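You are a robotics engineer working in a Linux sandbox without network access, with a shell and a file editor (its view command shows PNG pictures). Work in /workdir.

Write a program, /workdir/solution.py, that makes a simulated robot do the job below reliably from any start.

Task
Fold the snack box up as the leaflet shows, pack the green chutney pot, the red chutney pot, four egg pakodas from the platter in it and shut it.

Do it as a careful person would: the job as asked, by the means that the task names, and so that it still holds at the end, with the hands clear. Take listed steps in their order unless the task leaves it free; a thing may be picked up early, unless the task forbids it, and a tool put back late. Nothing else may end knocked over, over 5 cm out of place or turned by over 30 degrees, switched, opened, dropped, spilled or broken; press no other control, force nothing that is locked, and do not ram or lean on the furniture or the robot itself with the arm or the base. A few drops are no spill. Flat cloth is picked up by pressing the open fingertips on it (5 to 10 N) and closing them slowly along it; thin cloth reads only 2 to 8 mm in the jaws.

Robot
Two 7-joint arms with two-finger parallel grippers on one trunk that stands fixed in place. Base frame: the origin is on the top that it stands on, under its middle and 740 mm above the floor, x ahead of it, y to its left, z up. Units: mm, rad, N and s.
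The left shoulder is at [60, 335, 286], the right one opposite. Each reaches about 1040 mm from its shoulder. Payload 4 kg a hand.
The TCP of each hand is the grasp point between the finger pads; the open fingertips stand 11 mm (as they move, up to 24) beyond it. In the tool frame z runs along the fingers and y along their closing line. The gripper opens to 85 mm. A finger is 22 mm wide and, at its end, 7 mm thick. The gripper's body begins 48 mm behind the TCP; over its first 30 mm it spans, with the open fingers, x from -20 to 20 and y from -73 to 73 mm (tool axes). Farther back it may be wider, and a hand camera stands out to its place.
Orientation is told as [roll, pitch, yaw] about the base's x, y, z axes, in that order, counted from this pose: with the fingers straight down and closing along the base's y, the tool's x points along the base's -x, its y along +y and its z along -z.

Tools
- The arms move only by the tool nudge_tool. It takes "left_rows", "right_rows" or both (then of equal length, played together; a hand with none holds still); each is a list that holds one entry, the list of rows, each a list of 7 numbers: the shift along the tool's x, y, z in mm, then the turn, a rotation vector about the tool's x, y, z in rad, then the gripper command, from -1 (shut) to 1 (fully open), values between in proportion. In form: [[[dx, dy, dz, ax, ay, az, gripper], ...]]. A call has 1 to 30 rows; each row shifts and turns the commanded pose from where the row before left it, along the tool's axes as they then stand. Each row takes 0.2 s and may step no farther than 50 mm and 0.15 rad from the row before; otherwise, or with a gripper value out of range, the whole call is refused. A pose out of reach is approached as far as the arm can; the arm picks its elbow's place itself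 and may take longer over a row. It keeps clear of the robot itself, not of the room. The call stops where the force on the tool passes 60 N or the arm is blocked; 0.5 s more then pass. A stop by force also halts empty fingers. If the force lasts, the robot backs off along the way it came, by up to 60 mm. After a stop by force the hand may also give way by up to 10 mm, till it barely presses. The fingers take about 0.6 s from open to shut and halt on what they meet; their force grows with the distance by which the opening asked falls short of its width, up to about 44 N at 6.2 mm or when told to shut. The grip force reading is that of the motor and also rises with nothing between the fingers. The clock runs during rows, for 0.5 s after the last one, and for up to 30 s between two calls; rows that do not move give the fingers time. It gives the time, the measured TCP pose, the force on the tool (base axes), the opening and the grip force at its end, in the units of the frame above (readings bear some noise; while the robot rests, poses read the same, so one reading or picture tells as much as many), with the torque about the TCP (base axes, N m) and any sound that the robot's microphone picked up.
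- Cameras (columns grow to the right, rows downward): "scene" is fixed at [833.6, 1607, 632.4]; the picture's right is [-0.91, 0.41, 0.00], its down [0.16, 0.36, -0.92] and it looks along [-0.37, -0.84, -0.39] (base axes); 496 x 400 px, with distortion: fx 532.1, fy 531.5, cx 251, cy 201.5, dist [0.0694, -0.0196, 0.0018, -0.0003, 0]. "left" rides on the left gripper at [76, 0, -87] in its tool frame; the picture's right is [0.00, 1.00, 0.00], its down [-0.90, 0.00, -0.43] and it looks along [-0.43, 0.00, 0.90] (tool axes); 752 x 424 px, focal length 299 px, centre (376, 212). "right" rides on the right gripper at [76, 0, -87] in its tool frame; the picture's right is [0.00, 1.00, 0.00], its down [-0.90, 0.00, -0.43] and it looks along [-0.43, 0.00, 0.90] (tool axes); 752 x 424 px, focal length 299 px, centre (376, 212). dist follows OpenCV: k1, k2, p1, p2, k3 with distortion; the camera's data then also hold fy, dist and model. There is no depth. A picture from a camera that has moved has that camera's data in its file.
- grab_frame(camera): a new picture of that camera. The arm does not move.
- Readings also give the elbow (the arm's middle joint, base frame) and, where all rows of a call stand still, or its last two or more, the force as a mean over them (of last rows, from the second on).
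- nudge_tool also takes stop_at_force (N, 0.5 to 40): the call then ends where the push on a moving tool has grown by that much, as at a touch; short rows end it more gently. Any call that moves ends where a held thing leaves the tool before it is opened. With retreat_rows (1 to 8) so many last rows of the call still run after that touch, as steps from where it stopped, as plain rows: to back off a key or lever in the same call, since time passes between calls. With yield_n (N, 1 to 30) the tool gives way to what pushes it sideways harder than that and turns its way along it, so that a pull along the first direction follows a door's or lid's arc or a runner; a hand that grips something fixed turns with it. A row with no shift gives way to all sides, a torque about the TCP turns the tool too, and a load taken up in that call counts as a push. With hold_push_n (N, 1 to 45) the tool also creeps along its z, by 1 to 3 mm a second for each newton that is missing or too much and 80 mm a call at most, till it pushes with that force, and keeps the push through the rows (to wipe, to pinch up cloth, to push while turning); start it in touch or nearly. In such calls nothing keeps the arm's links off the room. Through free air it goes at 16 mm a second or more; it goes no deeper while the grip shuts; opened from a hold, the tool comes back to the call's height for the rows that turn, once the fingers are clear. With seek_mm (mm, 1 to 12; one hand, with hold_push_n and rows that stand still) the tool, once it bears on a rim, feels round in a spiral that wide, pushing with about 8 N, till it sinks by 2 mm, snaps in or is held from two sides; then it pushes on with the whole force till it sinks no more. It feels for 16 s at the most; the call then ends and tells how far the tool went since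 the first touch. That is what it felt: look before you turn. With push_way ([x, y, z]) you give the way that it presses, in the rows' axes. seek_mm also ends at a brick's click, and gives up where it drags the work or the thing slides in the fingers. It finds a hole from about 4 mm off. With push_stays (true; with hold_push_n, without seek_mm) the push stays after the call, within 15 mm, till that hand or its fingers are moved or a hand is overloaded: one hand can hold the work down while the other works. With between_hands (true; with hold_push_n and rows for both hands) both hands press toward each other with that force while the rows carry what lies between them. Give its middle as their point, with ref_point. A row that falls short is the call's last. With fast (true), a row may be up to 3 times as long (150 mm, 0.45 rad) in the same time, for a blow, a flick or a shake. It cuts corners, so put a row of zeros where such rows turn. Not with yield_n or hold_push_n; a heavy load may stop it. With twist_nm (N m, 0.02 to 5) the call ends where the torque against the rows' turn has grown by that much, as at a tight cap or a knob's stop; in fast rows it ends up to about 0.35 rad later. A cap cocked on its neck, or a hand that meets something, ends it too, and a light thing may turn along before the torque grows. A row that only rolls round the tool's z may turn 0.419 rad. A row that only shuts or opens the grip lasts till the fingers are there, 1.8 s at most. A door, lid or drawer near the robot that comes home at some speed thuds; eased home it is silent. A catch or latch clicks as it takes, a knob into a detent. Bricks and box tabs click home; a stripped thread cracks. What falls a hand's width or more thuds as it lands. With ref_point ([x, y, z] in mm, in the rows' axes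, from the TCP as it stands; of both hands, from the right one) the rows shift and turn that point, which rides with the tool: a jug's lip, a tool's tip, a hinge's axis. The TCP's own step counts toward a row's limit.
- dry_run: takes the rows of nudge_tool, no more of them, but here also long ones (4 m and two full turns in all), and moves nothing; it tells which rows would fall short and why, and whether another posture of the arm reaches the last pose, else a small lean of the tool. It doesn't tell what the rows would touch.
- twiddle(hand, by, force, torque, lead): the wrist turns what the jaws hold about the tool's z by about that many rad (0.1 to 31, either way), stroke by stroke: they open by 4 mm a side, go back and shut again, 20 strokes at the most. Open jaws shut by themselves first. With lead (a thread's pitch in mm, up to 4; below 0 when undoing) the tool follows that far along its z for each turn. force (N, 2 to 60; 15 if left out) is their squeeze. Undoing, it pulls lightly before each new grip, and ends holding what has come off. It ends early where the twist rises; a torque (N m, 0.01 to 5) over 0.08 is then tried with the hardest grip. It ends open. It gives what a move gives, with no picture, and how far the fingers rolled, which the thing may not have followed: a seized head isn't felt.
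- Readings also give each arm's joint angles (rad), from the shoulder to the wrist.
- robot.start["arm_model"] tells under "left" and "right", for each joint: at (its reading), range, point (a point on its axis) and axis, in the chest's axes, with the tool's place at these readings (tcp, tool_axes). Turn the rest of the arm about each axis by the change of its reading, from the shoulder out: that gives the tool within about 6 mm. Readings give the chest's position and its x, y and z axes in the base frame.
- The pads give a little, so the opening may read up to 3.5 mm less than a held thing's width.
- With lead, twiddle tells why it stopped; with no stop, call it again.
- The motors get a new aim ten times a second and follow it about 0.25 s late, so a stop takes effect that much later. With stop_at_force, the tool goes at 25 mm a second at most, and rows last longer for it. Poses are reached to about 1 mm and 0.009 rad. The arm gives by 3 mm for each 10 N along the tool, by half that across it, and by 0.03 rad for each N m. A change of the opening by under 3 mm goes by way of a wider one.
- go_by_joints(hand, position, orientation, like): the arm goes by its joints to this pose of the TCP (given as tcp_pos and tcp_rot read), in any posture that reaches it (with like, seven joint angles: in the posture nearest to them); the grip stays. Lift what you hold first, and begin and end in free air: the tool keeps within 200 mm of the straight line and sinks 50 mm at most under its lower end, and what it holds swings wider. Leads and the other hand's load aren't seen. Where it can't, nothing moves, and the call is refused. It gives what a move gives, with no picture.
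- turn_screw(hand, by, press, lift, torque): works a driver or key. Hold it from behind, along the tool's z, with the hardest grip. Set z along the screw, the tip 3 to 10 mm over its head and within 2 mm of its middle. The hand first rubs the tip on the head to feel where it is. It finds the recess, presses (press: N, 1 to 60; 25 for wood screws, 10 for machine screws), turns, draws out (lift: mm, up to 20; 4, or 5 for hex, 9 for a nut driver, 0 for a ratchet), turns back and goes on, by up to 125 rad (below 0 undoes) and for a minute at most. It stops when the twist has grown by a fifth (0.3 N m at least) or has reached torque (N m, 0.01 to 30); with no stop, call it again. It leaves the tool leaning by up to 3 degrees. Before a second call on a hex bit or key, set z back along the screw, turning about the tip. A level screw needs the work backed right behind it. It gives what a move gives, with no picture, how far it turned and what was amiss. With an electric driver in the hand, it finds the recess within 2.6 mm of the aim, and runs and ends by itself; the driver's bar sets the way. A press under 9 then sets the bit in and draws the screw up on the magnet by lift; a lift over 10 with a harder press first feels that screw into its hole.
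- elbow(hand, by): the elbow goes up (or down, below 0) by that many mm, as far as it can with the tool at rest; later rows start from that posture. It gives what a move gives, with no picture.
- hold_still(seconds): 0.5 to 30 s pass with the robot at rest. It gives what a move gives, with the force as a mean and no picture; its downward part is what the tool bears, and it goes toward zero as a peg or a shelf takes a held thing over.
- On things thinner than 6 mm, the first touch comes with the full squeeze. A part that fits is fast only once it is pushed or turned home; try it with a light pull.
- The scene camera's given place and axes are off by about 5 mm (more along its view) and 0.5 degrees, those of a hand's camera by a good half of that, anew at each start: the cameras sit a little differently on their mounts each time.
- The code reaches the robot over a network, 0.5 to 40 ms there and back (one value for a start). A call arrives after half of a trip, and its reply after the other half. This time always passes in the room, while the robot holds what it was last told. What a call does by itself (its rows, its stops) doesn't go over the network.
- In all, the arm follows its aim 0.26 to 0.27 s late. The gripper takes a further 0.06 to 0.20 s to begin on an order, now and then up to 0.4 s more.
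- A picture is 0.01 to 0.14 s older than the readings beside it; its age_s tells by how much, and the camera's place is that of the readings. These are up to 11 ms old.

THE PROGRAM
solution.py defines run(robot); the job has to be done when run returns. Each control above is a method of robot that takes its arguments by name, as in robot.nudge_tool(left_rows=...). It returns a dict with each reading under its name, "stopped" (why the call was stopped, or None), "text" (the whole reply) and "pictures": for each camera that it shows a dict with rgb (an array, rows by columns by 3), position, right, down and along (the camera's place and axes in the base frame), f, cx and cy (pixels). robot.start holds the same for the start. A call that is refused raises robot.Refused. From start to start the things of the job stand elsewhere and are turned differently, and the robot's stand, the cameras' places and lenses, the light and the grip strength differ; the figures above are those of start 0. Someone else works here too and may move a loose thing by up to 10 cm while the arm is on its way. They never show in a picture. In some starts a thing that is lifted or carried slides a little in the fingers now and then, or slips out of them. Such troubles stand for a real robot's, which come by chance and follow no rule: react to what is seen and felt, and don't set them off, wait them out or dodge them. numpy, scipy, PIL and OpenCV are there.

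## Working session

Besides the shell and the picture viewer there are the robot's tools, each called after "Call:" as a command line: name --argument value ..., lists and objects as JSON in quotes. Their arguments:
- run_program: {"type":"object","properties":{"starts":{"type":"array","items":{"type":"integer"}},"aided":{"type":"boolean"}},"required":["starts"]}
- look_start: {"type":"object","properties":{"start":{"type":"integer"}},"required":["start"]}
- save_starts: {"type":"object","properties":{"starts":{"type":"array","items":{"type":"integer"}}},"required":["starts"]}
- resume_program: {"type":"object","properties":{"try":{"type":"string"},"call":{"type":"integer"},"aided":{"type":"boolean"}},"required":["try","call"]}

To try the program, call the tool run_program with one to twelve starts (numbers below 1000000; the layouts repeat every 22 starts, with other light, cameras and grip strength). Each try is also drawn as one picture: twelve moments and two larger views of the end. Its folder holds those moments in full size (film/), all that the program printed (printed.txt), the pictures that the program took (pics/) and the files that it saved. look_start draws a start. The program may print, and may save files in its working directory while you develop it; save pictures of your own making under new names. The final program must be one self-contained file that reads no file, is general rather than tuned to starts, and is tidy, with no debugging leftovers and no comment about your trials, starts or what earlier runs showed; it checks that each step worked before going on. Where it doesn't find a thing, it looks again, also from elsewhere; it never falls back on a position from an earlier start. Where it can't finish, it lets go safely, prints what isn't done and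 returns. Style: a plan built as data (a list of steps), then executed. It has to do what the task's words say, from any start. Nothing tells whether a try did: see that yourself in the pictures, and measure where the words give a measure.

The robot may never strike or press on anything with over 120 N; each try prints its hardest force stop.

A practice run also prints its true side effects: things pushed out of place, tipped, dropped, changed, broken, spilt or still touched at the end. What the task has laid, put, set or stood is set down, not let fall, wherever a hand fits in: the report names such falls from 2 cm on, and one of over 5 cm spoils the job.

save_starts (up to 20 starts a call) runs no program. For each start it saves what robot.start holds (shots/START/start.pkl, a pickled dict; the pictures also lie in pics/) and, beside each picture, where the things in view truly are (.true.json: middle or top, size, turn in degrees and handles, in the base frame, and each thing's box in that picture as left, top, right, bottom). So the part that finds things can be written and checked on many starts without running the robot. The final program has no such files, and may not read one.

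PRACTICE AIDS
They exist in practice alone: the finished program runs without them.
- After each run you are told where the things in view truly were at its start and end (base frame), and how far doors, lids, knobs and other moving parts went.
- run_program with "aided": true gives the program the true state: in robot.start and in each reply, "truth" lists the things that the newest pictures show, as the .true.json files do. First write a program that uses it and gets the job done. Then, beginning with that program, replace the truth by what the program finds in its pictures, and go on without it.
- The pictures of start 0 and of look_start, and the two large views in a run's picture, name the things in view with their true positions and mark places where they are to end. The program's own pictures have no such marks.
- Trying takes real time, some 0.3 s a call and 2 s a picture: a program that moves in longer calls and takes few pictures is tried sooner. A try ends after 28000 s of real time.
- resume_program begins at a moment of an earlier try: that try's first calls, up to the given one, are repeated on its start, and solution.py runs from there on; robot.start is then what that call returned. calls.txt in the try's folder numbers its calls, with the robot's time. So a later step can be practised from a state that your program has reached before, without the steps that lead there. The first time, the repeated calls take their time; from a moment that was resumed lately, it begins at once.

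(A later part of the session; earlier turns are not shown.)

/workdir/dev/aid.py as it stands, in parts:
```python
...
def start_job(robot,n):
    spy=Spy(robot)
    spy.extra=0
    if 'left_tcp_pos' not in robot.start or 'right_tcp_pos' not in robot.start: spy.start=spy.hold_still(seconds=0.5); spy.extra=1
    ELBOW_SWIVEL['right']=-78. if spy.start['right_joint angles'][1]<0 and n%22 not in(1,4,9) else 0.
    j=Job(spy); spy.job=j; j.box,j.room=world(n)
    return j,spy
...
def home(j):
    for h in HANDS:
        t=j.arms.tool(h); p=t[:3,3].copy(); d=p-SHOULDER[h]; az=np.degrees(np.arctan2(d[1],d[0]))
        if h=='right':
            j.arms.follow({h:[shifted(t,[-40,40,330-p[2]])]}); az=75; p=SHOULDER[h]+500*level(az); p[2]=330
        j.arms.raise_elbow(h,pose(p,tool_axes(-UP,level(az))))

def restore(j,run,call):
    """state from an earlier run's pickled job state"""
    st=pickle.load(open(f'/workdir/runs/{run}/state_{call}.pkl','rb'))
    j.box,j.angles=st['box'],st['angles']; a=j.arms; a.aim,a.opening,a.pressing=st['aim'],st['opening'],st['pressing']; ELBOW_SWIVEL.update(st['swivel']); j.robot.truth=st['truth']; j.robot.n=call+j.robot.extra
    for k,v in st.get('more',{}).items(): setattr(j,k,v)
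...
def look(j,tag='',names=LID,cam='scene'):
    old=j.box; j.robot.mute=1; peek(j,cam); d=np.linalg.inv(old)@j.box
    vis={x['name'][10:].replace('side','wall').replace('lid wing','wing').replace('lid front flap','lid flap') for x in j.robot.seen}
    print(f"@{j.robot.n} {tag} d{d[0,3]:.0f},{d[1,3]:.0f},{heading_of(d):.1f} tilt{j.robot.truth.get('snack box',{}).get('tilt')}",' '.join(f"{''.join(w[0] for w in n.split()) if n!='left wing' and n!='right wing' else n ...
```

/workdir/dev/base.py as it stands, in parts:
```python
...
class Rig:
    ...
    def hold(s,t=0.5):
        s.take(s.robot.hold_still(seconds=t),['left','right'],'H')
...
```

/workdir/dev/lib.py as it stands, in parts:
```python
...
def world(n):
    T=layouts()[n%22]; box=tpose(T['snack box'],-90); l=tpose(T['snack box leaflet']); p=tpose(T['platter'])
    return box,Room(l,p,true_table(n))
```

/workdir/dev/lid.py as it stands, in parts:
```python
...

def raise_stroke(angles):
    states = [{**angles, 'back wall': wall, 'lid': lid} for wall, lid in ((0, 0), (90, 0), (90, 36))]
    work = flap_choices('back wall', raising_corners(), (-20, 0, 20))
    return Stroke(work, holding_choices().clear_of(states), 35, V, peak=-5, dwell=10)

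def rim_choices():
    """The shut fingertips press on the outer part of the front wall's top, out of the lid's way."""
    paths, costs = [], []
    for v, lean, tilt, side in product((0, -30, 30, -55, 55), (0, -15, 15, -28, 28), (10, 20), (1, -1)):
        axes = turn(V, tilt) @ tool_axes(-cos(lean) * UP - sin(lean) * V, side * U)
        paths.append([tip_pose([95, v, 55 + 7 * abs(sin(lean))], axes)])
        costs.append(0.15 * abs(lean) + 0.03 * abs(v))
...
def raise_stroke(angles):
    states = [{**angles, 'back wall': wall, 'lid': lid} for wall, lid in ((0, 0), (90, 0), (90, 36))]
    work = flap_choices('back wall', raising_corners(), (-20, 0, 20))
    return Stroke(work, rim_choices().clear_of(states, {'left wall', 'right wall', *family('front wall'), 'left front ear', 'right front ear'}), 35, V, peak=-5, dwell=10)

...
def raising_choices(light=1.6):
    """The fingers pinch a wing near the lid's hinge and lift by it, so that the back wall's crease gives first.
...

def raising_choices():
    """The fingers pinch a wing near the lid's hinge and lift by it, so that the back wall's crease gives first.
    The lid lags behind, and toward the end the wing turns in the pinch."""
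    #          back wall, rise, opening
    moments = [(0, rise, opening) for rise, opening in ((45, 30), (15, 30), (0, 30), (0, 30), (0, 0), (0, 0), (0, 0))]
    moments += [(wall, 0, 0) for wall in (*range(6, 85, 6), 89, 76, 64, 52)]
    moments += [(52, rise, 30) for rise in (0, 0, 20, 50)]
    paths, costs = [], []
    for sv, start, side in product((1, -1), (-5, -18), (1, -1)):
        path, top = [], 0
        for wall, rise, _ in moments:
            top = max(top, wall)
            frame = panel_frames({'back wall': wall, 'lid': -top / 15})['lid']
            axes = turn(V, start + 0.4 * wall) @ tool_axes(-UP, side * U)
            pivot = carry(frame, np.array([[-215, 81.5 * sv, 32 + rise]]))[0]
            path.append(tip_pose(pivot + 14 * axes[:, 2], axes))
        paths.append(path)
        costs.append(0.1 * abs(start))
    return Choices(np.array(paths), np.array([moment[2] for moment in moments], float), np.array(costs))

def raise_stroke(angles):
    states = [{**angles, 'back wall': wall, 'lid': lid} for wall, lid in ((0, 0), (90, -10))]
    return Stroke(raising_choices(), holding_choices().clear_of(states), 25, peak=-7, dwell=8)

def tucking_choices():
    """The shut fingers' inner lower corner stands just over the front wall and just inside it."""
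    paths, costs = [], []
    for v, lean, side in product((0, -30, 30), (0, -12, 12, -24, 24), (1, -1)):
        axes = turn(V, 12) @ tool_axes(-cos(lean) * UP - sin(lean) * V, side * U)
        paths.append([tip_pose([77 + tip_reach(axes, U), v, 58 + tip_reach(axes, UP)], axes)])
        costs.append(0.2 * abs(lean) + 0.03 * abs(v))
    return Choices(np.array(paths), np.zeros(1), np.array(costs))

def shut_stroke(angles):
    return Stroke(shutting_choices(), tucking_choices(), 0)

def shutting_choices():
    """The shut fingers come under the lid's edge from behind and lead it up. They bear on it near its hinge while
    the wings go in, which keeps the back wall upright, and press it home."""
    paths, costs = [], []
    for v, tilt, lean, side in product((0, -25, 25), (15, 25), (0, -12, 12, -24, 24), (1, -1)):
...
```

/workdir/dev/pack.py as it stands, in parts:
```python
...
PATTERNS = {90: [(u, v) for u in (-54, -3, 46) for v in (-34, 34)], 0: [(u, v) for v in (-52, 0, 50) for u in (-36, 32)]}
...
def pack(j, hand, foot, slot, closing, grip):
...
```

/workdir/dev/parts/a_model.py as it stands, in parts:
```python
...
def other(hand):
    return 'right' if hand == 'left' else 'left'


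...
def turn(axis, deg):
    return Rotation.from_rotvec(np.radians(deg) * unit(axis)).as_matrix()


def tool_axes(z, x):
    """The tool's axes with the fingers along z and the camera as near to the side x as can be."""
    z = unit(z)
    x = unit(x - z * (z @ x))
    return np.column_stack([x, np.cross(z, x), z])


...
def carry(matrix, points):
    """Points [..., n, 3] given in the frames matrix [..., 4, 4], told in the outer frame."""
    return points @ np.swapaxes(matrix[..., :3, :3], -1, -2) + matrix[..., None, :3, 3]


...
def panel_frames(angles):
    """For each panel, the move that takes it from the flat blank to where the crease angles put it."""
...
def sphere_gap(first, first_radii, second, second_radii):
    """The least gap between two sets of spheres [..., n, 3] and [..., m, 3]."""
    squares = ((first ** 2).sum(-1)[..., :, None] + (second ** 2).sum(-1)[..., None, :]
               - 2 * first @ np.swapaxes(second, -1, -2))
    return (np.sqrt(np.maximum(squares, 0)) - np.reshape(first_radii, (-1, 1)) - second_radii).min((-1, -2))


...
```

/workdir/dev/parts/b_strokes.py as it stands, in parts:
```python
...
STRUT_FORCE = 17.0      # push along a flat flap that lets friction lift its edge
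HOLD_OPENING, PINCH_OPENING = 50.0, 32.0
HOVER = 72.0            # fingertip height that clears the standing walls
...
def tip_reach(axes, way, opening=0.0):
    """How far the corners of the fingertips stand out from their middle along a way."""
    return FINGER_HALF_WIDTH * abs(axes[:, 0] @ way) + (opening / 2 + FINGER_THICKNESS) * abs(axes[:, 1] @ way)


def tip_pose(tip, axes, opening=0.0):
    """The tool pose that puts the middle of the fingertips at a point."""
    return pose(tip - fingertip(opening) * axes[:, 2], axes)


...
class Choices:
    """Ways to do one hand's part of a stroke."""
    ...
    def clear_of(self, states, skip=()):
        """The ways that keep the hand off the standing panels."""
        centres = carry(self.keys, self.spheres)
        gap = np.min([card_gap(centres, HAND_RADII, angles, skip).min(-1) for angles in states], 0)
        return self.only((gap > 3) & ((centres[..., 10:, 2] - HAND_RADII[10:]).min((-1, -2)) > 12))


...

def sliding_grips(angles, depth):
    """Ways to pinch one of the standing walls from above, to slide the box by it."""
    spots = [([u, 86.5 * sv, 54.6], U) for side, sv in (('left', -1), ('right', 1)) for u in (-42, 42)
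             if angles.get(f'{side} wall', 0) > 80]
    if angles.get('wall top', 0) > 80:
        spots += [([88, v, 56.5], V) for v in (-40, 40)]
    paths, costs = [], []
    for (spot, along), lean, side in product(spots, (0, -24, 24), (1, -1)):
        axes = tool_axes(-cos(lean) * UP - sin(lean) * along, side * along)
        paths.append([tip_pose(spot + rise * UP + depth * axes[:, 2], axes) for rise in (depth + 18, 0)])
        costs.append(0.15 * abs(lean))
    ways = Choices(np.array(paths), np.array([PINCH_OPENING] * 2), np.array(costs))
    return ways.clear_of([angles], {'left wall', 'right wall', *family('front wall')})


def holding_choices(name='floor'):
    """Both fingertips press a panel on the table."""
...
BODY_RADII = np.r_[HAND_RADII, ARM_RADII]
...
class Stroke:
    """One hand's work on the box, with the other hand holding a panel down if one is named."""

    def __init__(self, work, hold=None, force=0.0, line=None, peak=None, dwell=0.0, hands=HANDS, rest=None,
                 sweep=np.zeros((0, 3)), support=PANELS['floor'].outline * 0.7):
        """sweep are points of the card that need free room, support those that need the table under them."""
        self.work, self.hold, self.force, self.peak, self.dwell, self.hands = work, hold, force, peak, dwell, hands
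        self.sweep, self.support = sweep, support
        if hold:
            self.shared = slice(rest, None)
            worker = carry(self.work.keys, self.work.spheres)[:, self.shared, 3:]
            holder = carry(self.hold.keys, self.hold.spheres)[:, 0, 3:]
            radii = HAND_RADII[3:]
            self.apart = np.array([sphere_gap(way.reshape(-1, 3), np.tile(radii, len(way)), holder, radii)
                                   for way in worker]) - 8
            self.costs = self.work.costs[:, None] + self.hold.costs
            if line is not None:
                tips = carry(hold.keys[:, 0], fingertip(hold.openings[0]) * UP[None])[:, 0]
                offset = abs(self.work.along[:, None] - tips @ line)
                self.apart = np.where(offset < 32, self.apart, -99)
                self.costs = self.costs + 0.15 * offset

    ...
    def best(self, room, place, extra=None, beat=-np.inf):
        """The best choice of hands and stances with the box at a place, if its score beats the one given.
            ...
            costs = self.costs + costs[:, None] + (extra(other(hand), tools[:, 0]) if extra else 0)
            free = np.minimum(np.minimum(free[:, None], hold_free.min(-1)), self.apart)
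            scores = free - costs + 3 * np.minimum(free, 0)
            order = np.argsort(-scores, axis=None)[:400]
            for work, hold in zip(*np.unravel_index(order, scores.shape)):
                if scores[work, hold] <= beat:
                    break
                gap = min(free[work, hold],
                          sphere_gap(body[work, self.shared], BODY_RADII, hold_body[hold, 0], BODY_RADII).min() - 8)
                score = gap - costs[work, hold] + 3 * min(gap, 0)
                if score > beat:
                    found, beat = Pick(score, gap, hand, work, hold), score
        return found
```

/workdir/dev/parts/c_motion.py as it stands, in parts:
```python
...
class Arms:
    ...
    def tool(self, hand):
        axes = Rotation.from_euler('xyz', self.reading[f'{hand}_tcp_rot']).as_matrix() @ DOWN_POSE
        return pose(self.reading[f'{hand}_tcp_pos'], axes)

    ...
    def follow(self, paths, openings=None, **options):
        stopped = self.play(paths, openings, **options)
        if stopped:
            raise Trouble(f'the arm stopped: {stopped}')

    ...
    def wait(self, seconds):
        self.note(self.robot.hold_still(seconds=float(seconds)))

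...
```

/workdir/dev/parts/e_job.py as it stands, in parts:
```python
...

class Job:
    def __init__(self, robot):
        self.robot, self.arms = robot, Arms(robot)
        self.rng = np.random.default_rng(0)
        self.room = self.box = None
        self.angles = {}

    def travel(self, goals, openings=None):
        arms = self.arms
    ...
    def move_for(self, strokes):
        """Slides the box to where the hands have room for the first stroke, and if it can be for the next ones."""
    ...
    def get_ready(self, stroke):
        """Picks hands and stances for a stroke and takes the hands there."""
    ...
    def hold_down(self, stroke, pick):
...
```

View /workdir/runs/053_start8/film.png

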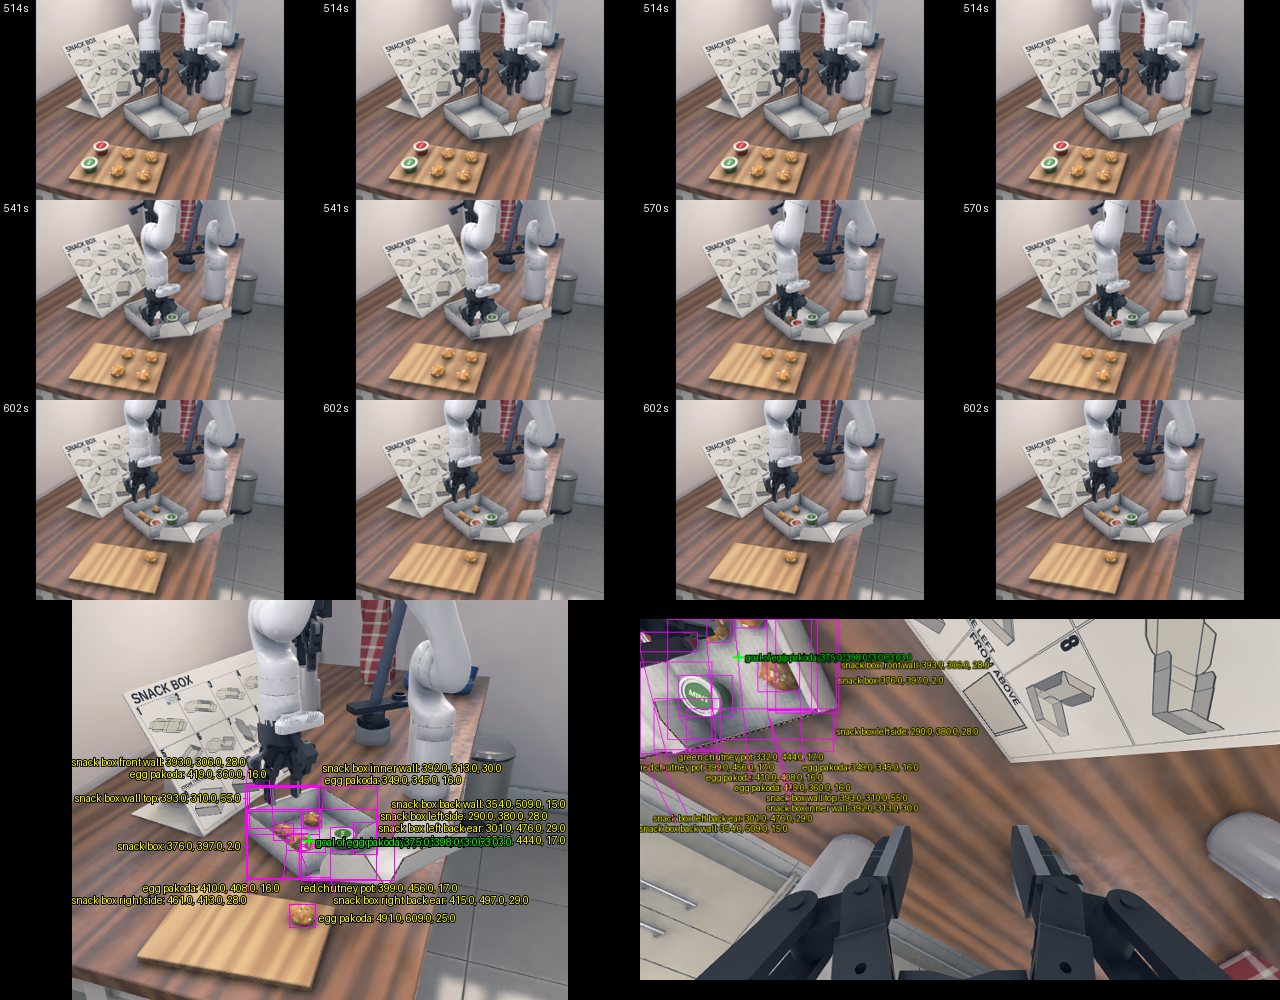

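```bash
cd /workdir; python - <<'E'
p='dev/parts/b_strokes.py'; s=open(p).read()
new='''def raising_choices():
    """The fingers pinch a wing near the lid's hinge and lift by it, so that the back wall's crease gives first.
    The pinch is light enough for the wing to turn in it."""
    #          back wall, rise, opening
    moments = [(0, rise, 30) for rise in (45, 15, 0, 0)] + [(0, 0, LIGHT_PINCH)] * 3
    moments += [(wall, 0, LIGHT_PINCH) for wall in (*range(6, 85, 6), 88, 76, 64, 52)]
    moments += [(52, rise, 30) for rise in (0, 0, 20, 50)]
    paths, costs = [], []
    for sv, start, side in product((1, -1), (-5, -18), (1, -1)):
        path, top = [], 0
        for wall, rise, _ in moments:
            top = max(top, wall)
            frame = panel_frames({'back wall': wall, 'lid': -top / 15})['lid']
            axes = turn(V, start + 0.4 * wall) @ tool_axes(-UP, side * U)
            pivot = carry(frame, np.array([[-215, 81.5 * sv, 32 + rise]]))[0]
            path.append(tip_pose(pivot + 14 * axes[:, 2], axes))
        paths.append(path)
        costs.append(0.1 * abs(start))
    return Choices(np.array(paths), np.array([moment[2] for moment in moments], float), np.array(costs))


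# While the lid is shut: its angle, and the u and z of the other hand's inner corner, which tucks the flap in.
TUCKING = [(56, 92, 74), (56, 112, 76), (56, 130, 80), (61, 130, 96), (66, 130, 112), (70, 124, 124), (70, 106, 116),
           (70, 99, 101), (70, 95, 94), (70, 90, 89), (70, 84, 86), (70, 77, 84), (71, 71, 82), (73, 69, 77),
           (76, 69, 72), (79, 70, 68), (79, 80, 69), (79, 96, 72), (80, 115, 85), (84, 130, 105), (88, 135, 110),
           (91, 135, 110), (93, 135, 110)]


def shutting_choices():
    """The shut fingers come under the lid's edge from behind and lead it up. They bear on it near its hinge while
    the wings go in, which keeps the back wall upright, and press it home."""
    #        back wall, lid, distance from the lid's hinge
    stages = [(72, 8, 148), (80, 10, 135), (86, 14, 112), (89, 19, 92)]
    stages += [(89, lid, min(60 + lid, 118)) for lid in (*range(24, 57, 4), *(lid for lid, _, _ in TUCKING))]
    paths, costs = [], []
    for v, tilt, lean, side in product((0, -25, 25), (15, 25), (0, -12, 12, -24, 24), (1, -1)):
        axes = turn(-V, tilt) @ tool_axes(-cos(lean) * UP - sin(lean) * V, side * U)
        down, ahead = turn(-V, tilt) @ -UP, turn(-V, tilt) @ U
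        tips = []
        for wall in np.linspace(16, 82 - tilt, 10):
            edge = carry(panel_frames({'back wall': wall, 'lid': wall / 9})['lid'], np.array([[-318.6, v, 0]]))[0]
            tips.append(edge + (28 - wall / 10 - tip_reach(axes, down)) * down - FINGER_HALF_WIDTH * ahead)
        tips = [tips[0] + [-36, 0, 90], tips[0] + [-18, 0, 0]] + tips
        for wall, lid, along in stages:
            frame = panel_frames({'back wall': wall, 'lid': lid})['lid']
            inward = frame[:3, 2]
            tips.append(carry(frame, np.array([[-145 - along, v, 0]]))[0] - tip_reach(axes, inward) * inward)
        tips += [tips[-1] + rise * UP for rise in (8, 20, 50)]
        paths.append([tip_pose(tip, axes) for tip in tips])
        costs.append(0.15 * abs(lean) + 0.03 * abs(v) + 0.1 * tilt)
    return Choices(np.array(paths), np.zeros(len(paths[0])), np.array(costs))


def tucking_choices(count):
    """The shut fingers hold the box by the front wall's top, then go round the lid's flap and tuck it in."""
    paths, costs = [], []
    for v, lean, side in product((0, -30, 30), (0, -12, 12, -24, 24), (1, -1)):
        axes = turn(V, 24) @ tool_axes(-cos(lean) * UP - sin(lean) * V, side * U)
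        corner = [tip_reach(axes, U), v, tip_reach(axes, UP) - 9]
        tips = [np.add([u, 0, z], corner) for _, u, z in TUCKING + TUCKING[-1:] * 3]
        tips = [np.array([96, v, 53 + 7 * abs(sin(lean))])] * (count - len(tips)) + tips
        paths.append([tip_pose(tip, axes) for tip in tips])
        costs.append(0.2 * abs(lean) + 0.03 * abs(v))
    return Choices(np.array(paths), np.zeros(count), np.array(costs))


def sliding_grips('''
s=s.replace("def sliding_grips(",new,1)
s=s.replace("HOLD_OPENING, PINCH_OPENING = 50.0, 32.0","HOLD_OPENING, PINCH_OPENING, LIGHT_PINCH = 50.0, 32.0, 2.5")
s=s.replace("hands=HANDS, rest=None,","hands=HANDS,")
s=s.replace("""            self.shared = slice(rest, None)
            worker = carry(self.work.keys, self.work.spheres)[:, self.shared, 3:]
            holder = carry(self.hold.keys, self.hold.spheres)[:, 0, 3:]
            radii = HAND_RADII[3:]
            self.apart = np.array([sphere_gap(way.reshape(-1, 3), np.tile(radii, len(way)), holder, radii)
                                   for way in worker]) - 8
""","""            worker, holder = (carry(ways.keys, ways.spheres)[:, :, 3:] for ways in (work, hold))
            self.apart = np.array([sphere_gap(way, HAND_RADII[3:], holder, HAND_RADII[3:]).min(-1)
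                                   for way in worker]) - 8
""")
s=s.replace("sphere_gap(body[work, self.shared], BODY_RADII, hold_body[hold, 0], BODY_RADII).min() - 8)","sphere_gap(body[work], BODY_RADII, hold_body[hold], BODY_RADII).min() - 8)")
open(p,'w').write(s)
p='dev/parts/e_job.py'; s=open(p).read()
s=s.replace("class Job:",'''def raise_stroke(angles):
    states = [{**angles, 'back wall': wall, 'lid': lid} for wall, lid in ((0, 0), (90, -10))]
    return Stroke(raising_choices(), holding_choices().clear_of(states), 25, peak=-7, dwell=8)


def shut_stroke(angles):
    work = shutting_choices()
    return Stroke(work, tucking_choices(len(work.openings)), 20)


class Job:''')
open(p,'w').write(s)
E
cat > solution.py <<'E'
exec(open('/workdir/dev/aid.py').read()); exec(open('/tmp/pack.py').read())
def run(robot):
    j,spy=start_job(robot,8); restore(j,'053_start8',294); a=j.arms; spy.quiet=1
    pack(j,'left',np.r_[491,609,12.],PATTERNS[90][2],90,0)
    look(j,'packed')
    st=shut_stroke(j.angles); p=st.best(j.room,j.box); print(p)
    if p is None or p.room<0:
        j.move_for([st]); look(j,'moved')
    pick=j.get_ready(st); j.hold_down(st,pick); print(pick)
    P,T=pick.hand,other(pick.hand); path=j.box@st.work.paths[pick.work]; tp=j.box@st.hold.paths[pick.hold]
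    n=len(path)-len(TUCKING)-3
    a.follow({P:path[:n]}); look(j,'56')
    del a.pressing[T]; a.aim[T]=a.tool(T); spy.quiet=0
    for i,k in ((0,7),(7,11),(11,13),(13,16),(16,19),(19,23)):
        a.follow({P:path[n+i:n+k],T:tp[n+i:n+k]}); look(j,f'{TUCKING[k-1]}')
    a.wait(10); a.follow({P:path[-3:]}); look(j,'up'); a.wait(20); look(j,'later')
E
cat > /tmp/t.py <<'E'
exec(open('/workdir/dev/aid.py').read())
st=pickle.load(open('/workdir/runs/053_start8/state_294.pkl','rb')); ELBOW_SWIVEL.update(st['swivel'])
box,room=world(8); t=time.time(); s=shut_stroke(st['angles']); print(s.best(room,st['box']),s.apart.max(),time.time()-t,st['angles'])
E
python /tmp/t.py
```

```text
Pick(score=np.float64(16.792314549675233), room=np.float64(20.94231454967523), hand='left', work=np.int64(31), hold=np.int64(21)) 69.24672457584487 1.632460355758667 {'right front ear': 89.6, 'inner wall': 100.6, 'wall top': 78.5, 'front wall': 89.6, 'left back ear': 82.8, 'right wall': 88.6, 'left wing': 90.4, 'left wall': 88.6, 'left front ear': 89.9, 'back wall': 29.5, 'right back ear': 83.9, 'lid flap': 48.0, 'lid': -9.3, 'right wing': 84.1}
```

Call:
resume_program --try "053_start8" --call 294 --aided true

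```text
start 8: the program ran to its end; ended at 676 s after 32 calls; force stops 0; side effects: wj box lid is still touched; picture: runs/054_start8/film.png
truly, at the start (base frame, mm): snack box middle [266.0, 394.0, 2.0], turned 112.0 degrees; green chutney pot middle [663.0, 569.0, 26.0], turned -129.0 degrees; snack box inside top [264.0, 394.0, 3.0], turned 112.0 degrees; red chutney pot middle [614.0, 508.0, 26.0], turned -129.0 degrees; egg pakoda middle [490.0, 610.0, 25.0], turned 121.0 degrees; egg pakoda middle [598.0, 622.0, 25.0], turned -169.0 degrees; egg pakoda middle [540.0, 670.0, 25.0], turned 51.0 degrees; egg pakoda middle [549.0, 562.0, 25.0], turned -99.0 degrees; snack box right front ear middle [334.0, 542.0, 2.0], turned to -0.0 degrees (shut 90.0, open 0.0); platter middle [578.0, 588.0, 6.0], turned -129.0 degrees; snack box inner wall middle [431.0, 459.0, 2.0], turned to -0.0 degrees (shut 90.0, open 0.0); snack box wall top middle [403.0, 449.0, 2.0], turned to -0.0 degrees (shut 90.0, open 0.0); snack box front wall middle [376.0, 438.0, 2.0], turned to -0.0 degrees (shut 90.0, open 0.0); snack box right side middle [224.0, 499.0, 2.0], turned to 0.0 degrees (shut 90.0, open 0.0); snack box left front ear middle [416.0, 332.0, 2.0], turned to -0.0 degrees (shut 90.0, open 0.0); snack box leaflet middle [442.0, 99.0, 133.0], turned -145.0 degrees
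truly, at the end (base frame, mm): snack box middle [375.0, 409.0, 2.0], turned 9.0 degrees; green chutney pot middle [332.0, 458.0, 17.0], turned -121.0 degrees; snack box inside top [375.0, 411.0, 3.0], turned 9.0 degrees; red chutney pot middle [399.0, 468.0, 17.0], turned -121.0 degrees; egg pakoda middle [410.0, 419.0, 16.0], turned -161.0 degrees; egg pakoda middle [346.0, 358.0, 16.0], turned 63.0 degrees; egg pakoda middle [417.0, 371.0, 16.0], turned -91.0 degrees; snack box lid flap middle [388.0, 324.0, 126.0], turned to -5.1 degrees (shut 90.0, open 0.0); snack box lid middle [373.0, 424.0, 85.0], turned to 73.6 degrees (shut 90.0, open 0.0); snack box right lid wing middle [456.0, 426.0, 67.0], turned to 87.5 degrees (shut 90.0, open 0.0); snack box wall top middle [389.0, 322.0, 55.0], turned to 78.0 degrees (shut 90.0, open 0.0); snack box inner wall middle [388.0, 326.0, 30.0], turned to 101.0 degrees (shut 90.0, open 0.0); snack box front wall middle [389.0, 319.0, 28.0], turned to 89.6 degrees (shut 90.0, open 0.0); snack box right side middle [461.0, 423.0, 28.0], turned to 89.2 degrees (shut 90.0, open 0.0); snack box left side middle [289.0, 396.0, 28.0], turned to 89.2 degrees (shut 90.0, open 0.0); snack box leaflet middle [442.0, 99.0, 133.0], turned -145.0 degrees
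truly, parts that move: snack box right front ear turns from 90 (shut) to 0 (open) degrees: -0 at the start, -0 to -0 on the way, -0 at the end; snack box inner wall turns from 90 (shut) to 0 (open) degrees: -0 at the start, -0 to 101 on the way, 101 at the end; snack box wall top turns from 90 (shut) to 0 (open) degrees: -0 at the start, -0 to 78.5 on the way, 78 at the end; snack box front wall turns from 90 (shut) to 0 (open) degrees: -0 at the start, -0 to 89.7 on the way, 89.6 at the end; snack box right side turns from 90 (shut) to 0 (open) degrees: 0 at the start, 0 to 89.2 on the way, 89.2 at the end; snack box left front ear turns from 90 (shut) to 0 (open) degrees: -0 at the start, -0 to 89.9 on the way, 89.9 at the end; snack box left lid wing turns from 90 (shut) to 0 (open) degrees: 90.4 at the start, 90.2 to 90.4 on the way, 90.2 at the end; snack box left side turns from 90 (shut) to 0 (open) degrees: 88.6 at the start, 88.6 to 89.2 on the way, 89.2 at the end
grip 36.5 42.7
load [-0.3  0.2 -0.1]
#302 t617 | L -3,-33,6 F-0,-0,0 w36 de13 stopped in row 3 (left hand): the force on the tool changed by as much as was asked; the commanded p
stopped in row 3 (left hand): the force on the tool changed by as much as was asked; the commanded pose now lies on the row's line, as far along as the tool got [ 1.3  0.5 -1.5]
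@304 packed d0,-2,0.3 tilt0 lbe=83 rbe=84 bw=29 lw=89 rw=89
Pick(score=np.float64(16.79231454967465), room=np.float64(20.94231454967465), hand='left', work=np.int64(51), hold=np.int64(11))
Pick(score=np.float64(11.643732597623167), room=np.float64(20.94231454967465), hand='left', work=np.int64(51), hold=np.int64(11))
@309 56 d-2,1,-0.3 tilt0 l=54 lwg=90 rwg=87 lf=-15 lw=89
#310 t637 | L 19,23,101 F-0,0,0 w0 de49 | R 119,-31,111 F-0,-0,0 w0 de190 
@311 (70, 106, 116) d0,0,-0.0 tilt0 l=68 lwg=90 rwg=87 lf=-5 rw=89
#312 t639 | L 19,23,101 F-2,-0,2 w0 de45 | R 96,-31,80 F-1,-0,-0 w0 de184 
@313 (70, 84, 86) d0,0,-0.0 tilt0 l=68 lwg=90 rwg=87 lf=-9 rw=89
#314 t640 | L 20,24,100 F-1,0,0 w0 de49 | R 84,-31,76 F1,-1,1 w0 de179 
@315 (71, 71, 82) d-8,2,-2.0 tilt0 l=75 lwg=90 rwg=87 lf=-20 rw=89
#316 t641 | L 31,23,86 F-1,-1,4 w0 de56 | R 91,-30,61 F1,1,-1 w0 de178 
@317 (79, 70, 68) d-3,0,0.0 tilt0 l=81 lwg=90 rwg=88 lf=-36 rw=89
#318 t642 | L 35,23,83 F1,0,0 w0 de56 | R 139,-28,79 F0,0,-0 w0 de200 
@319 (80, 115, 85) d-0,0,0.0 tilt0 l=82 lwg=90 rwg=88 lf=-5 rw=89
#320 t644 | L 38,22,63 F1,-1,11 w0 de62 | R 159,-27,105 F-1,-0,1 w0 de205 
@321 (93, 135, 110) d-0,0,0.0 tilt0 l=90 lwg=90 rwg=88 lf=-13 rw=89
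#322 t654 | L 37,22,63 F0,-1,11 w0 de62 | R 159,-27,104 F0,-0,1 w0 de205 
#323 t655 | L 38,23,109 F0,-1,0 w0 de50 
@324 up d-0,0,0.0 tilt0 l=74 lwg=90 rwg=88 lf=-5 rw=89
#325 t676 | L 38,23,109 F-0,0,1 w0 de47 | R 159,-27,104 F-0,0,0 w0 de205 
@326 later d-0,0,0.0 tilt0 l=74 lwg=90 rwg=88 lf=-5 rw=89
```

View /workdir/runs/054_start8/film.png

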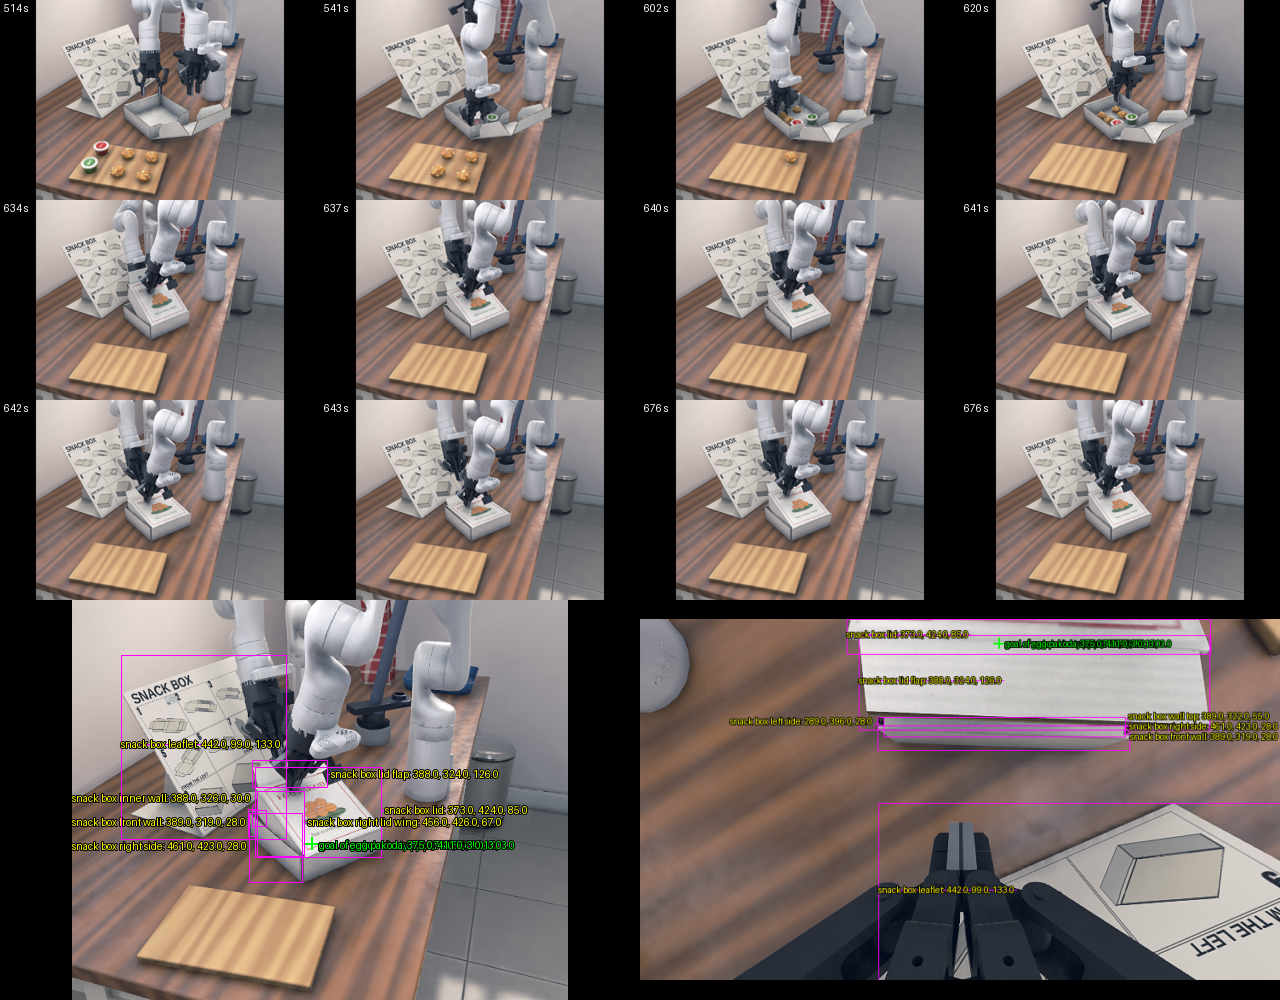

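```bash
cd /workdir; python - <<'E'
p='dev/parts/b_strokes.py'; s=open(p).read()
s=s.replace("""    for v, lean, side in product((0, -30, 30), (0, -12, 12, -24, 24), (1, -1)):
        axes = turn(V, 24) @ tool_axes(-cos(lean) * UP - sin(lean) * V, side * U)
""","""    for v, lean in product((0, -30, 30), (0, -12, 12, -24, 24)):
        axes = turn(V, 24) @ tool_axes(-cos(lean) * UP - sin(lean) * V, U)
""")
open(p,'w').write(s)
E
cat > solution.py <<'E'
exec(open('/workdir/dev/aid.py').read())
def run(robot):
    j,spy=start_job(robot,8); restore(j,'054_start8',304); a=j.arms; spy.quiet=1
    st=shut_stroke(j.angles); p=st.best(j.room,j.box); print(p)
    if p is None or p.room<0:
        j.move_for([st]); look(j,'moved')
    pick=j.get_ready(st); j.hold_down(st,pick); print(pick)
    P,T=pick.hand,other(pick.hand); path=j.box@st.work.paths[pick.work]; tp=j.box@st.hold.paths[pick.hold]
    n=len(path)-len(TUCKING)-3
    a.follow({P:path[:12]}); look(j,'edge')
    a.follow({P:path[12:n]}); look(j,'56')
    del a.pressing[T]; a.aim[T]=a.tool(T); spy.quiet=0
    for i,k in ((0,7),(7,11),(11,13),(13,16),(16,19),(19,23)):
        a.follow({P:path[n+i:n+k],T:tp[n+i:n+k]}); look(j,f'{TUCKING[k-1]}')
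    a.wait(10); a.follow({P:path[-3:]}); look(j,'up'); a.wait(20); look(j,'later')
E
python /tmp/t.py
```

```text
Pick(score=np.float64(15.753326386630494), room=np.float64(20.553326386630495), hand='left', work=np.int64(1), hold=np.int64(6)) 69.24672457584487 1.6554982662200928 {'right front ear': 89.6, 'inner wall': 100.6, 'wall top': 78.5, 'front wall': 89.6, 'left back ear': 82.8, 'right wall': 88.6, 'left wing': 90.4, 'left wall': 88.6, 'left front ear': 89.9, 'back wall': 29.5, 'right back ear': 83.9, 'lid flap': 48.0, 'lid': -9.3, 'right wing': 84.1}
```

Call:
resume_program --try "054_start8" --call 304 --aided true

```text
start 8: the program ran to its end; ended at 675 s after 24 calls; force stops 0; side effects: none; picture: runs/055_start8/film.png
truly, at the start (base frame, mm): snack box middle [266.0, 394.0, 2.0], turned 112.0 degrees; green chutney pot middle [663.0, 569.0, 26.0], turned -129.0 degrees; snack box inside top [264.0, 394.0, 3.0], turned 112.0 degrees; red chutney pot middle [614.0, 508.0, 26.0], turned -129.0 degrees; egg pakoda middle [490.0, 610.0, 25.0], turned 121.0 degrees; egg pakoda middle [598.0, 622.0, 25.0], turned -169.0 degrees; egg pakoda middle [540.0, 670.0, 25.0], turned 51.0 degrees; egg pakoda middle [549.0, 562.0, 25.0], turned -99.0 degrees; snack box right front ear middle [334.0, 542.0, 2.0], turned to -0.0 degrees (shut 90.0, open 0.0); platter middle [578.0, 588.0, 6.0], turned -129.0 degrees; snack box inner wall middle [431.0, 459.0, 2.0], turned to -0.0 degrees (shut 90.0, open 0.0); snack box wall top middle [403.0, 449.0, 2.0], turned to -0.0 degrees (shut 90.0, open 0.0); snack box front wall middle [376.0, 438.0, 2.0], turned to -0.0 degrees (shut 90.0, open 0.0); snack box right side middle [224.0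, 499.0, 2.0], turned to 0.0 degrees (shut 90.0, open 0.0); snack box left front ear middle [416.0, 332.0, 2.0], turned to -0.0 degrees (shut 90.0, open 0.0); snack box leaflet middle [442.0, 99.0, 133.0], turned -145.0 degrees
truly, at the end (base frame, mm): snack box middle [377.0, 401.0, 2.0], turned 8.0 degrees; green chutney pot middle [336.0, 451.0, 17.0], turned -122.0 degrees; snack box inside top [377.0, 403.0, 3.0], turned 8.0 degrees; red chutney pot middle [403.0, 460.0, 17.0], turned -122.0 degrees; egg pakoda middle [413.0, 411.0, 16.0], turned -162.0 degrees; egg pakoda middle [348.0, 351.0, 16.0], turned 62.0 degrees; egg pakoda middle [419.0, 363.0, 16.0], turned -92.0 degrees; snack box lid middle [377.0, 406.0, 52.0], turned to 91.8 degrees (shut 90.0, open 0.0); snack box wall top middle [390.0, 313.0, 55.0], turned to 77.5 degrees (shut 90.0, open 0.0); snack box front wall middle [390.0, 310.0, 28.0], turned to 89.7 degrees (shut 90.0, open 0.0); snack box inner wall middle [389.0, 317.0, 30.0], turned to 102.2 degrees (shut 90.0, open 0.0); snack box left side middle [292.0, 389.0, 28.0], turned to 89.4 degrees (shut 90.0, open 0.0); snack box right lid wing middle [459.0, 415.0, 31.0], turned to 88.0 degrees (shut 90.0, open 0.0); snack box right side middle [463.0, 413.0, 28.0], turned to 89.4 degrees (shut 90.0, open 0.0); snack box leaflet middle [442.0, 99.0, 133.0], turned -145.0 degrees; snack box back wall middle [364.0, 492.0, 28.0], turned to 89.7 degrees (shut 90.0, open 0.0)
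truly, parts that move: snack box right front ear turns from 90 (shut) to 0 (open) degrees: -0 at the start, -0 to -0 on the way, -0 at the end; snack box inner wall turns from 90 (shut) to 0 (open) degrees: -0 at the start, -0 to 102.2 on the way, 102.2 at the end; snack box wall top turns from 90 (shut) to 0 (open) degrees: -0 at the start, -0 to 78.5 on the way, 77.5 at the end; snack box front wall turns from 90 (shut) to 0 (open) degrees: -0 at the start, -0 to 90.3 on the way, 89.7 at the end; snack box right side turns from 90 (shut) to 0 (open) degrees: 0 at the start, 0 to 89.4 on the way, 89.4 at the end; snack box left front ear turns from 90 (shut) to 0 (open) degrees: -0 at the start, -0 to -0 on the way, -0 at the end; snack box left side turns from 90 (shut) to 0 (open) degrees: 88.6 at the start, 88.6 to 89.4 on the way, 89.4 at the end; snack box right back ear turns from 90 (shut) to 0 (open) degrees: 83.9 at the start, 83.9 to 83.9 on the way, 83.9 at the end
Pick(score=np.float64(15.398615163431383), room=np.float64(20.198615163431384), hand='left', work=np.int64(1), hold=np.int64(6))
Pick(score=np.float64(11.302501535352143), room=np.float64(20.198615163431384), hand='left', work=np.int64(1), hold=np.int64(6))
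@309 edge d-1,0,-0.3 tilt0 l=4 lwg=90 rwg=84 lf=45 lw=89 rw=89
@311 56 d0,0,0.2 tilt0 bw=90 l=54 lwg=90 rwg=87 lf=45 lw=89
#312 t637 | L 17,-1,100 F-1,0,2 w0 de30 | R 121,-33,95 F2,-1,-1 w0 de154 
@313 (70, 106, 116) d0,-0,-0.0 tilt0 l=68 lwg=90 rwg=87 lf=47 lw=89 rw=89
#314 t638 | L 16,-1,101 F-3,-1,2 w0 de28 | R 100,-32,64 F3,0,0 w0 de148 
@315 (70, 84, 86) d-1,0,-0.3 tilt0 bw=89 l=69 lwg=90 rwg=87 lw=89 rw=89
#316 t639 | L 17,0,100 F-3,1,5 w0 de28 | R 89,-33,58 F4,0,0 w0 de144 
@317 (71, 71, 82) d-2,2,-1.9 tilt0 bw=90 l=69 lwg=90 rwg=87 lw=89 rw=89
#318 t640 | L 25,-1,83 F-4,1,3 w0 de34 | R 87,-32,57 F5,-1,12 w0 de147 
@319 (79, 70, 68) d-1,1,-1.1 tilt0 bw=90 l=77 lwg=90 rwg=87 lw=89 rw=89
#320 t642 | L 28,-2,80 F-1,1,2 w0 de33 | R 137,-30,65 F0,0,0 w0 de166 
@321 (80, 115, 85) d-0,0,0.2 tilt0 bw=90 l=79 lwg=90 rwg=88 lw=89 rw=89
#322 t643 | L 30,-3,56 F1,0,3 w0 de38 | R 155,-28,90 F-0,1,0 w0 de168 
@323 (93, 135, 110) d-0,-0,-0.1 tilt0 bw=90 l=91 lwg=90 rwg=88 lw=89 rw=89
#324 t654 | L 30,-3,56 F-1,-1,1 w0 de38 | R 155,-28,90 F1,0,0 w0 de169 
#325 t655 | L 30,-3,106 F-1,-0,0 w0 de30 
@326 up d-0,0,0.1 tilt0 l=92 lwg=90 rwg=88 lw=89 rw=89
#327 t675 | L 30,-3,106 F-1,-0,0 w0 de28 | R 155,-28,90 F-0,-0,-1 w0 de169 
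@328 later d0,-0,0.0 tilt0 l=92 lwg=90 rwg=88 lw=89 rw=89
```

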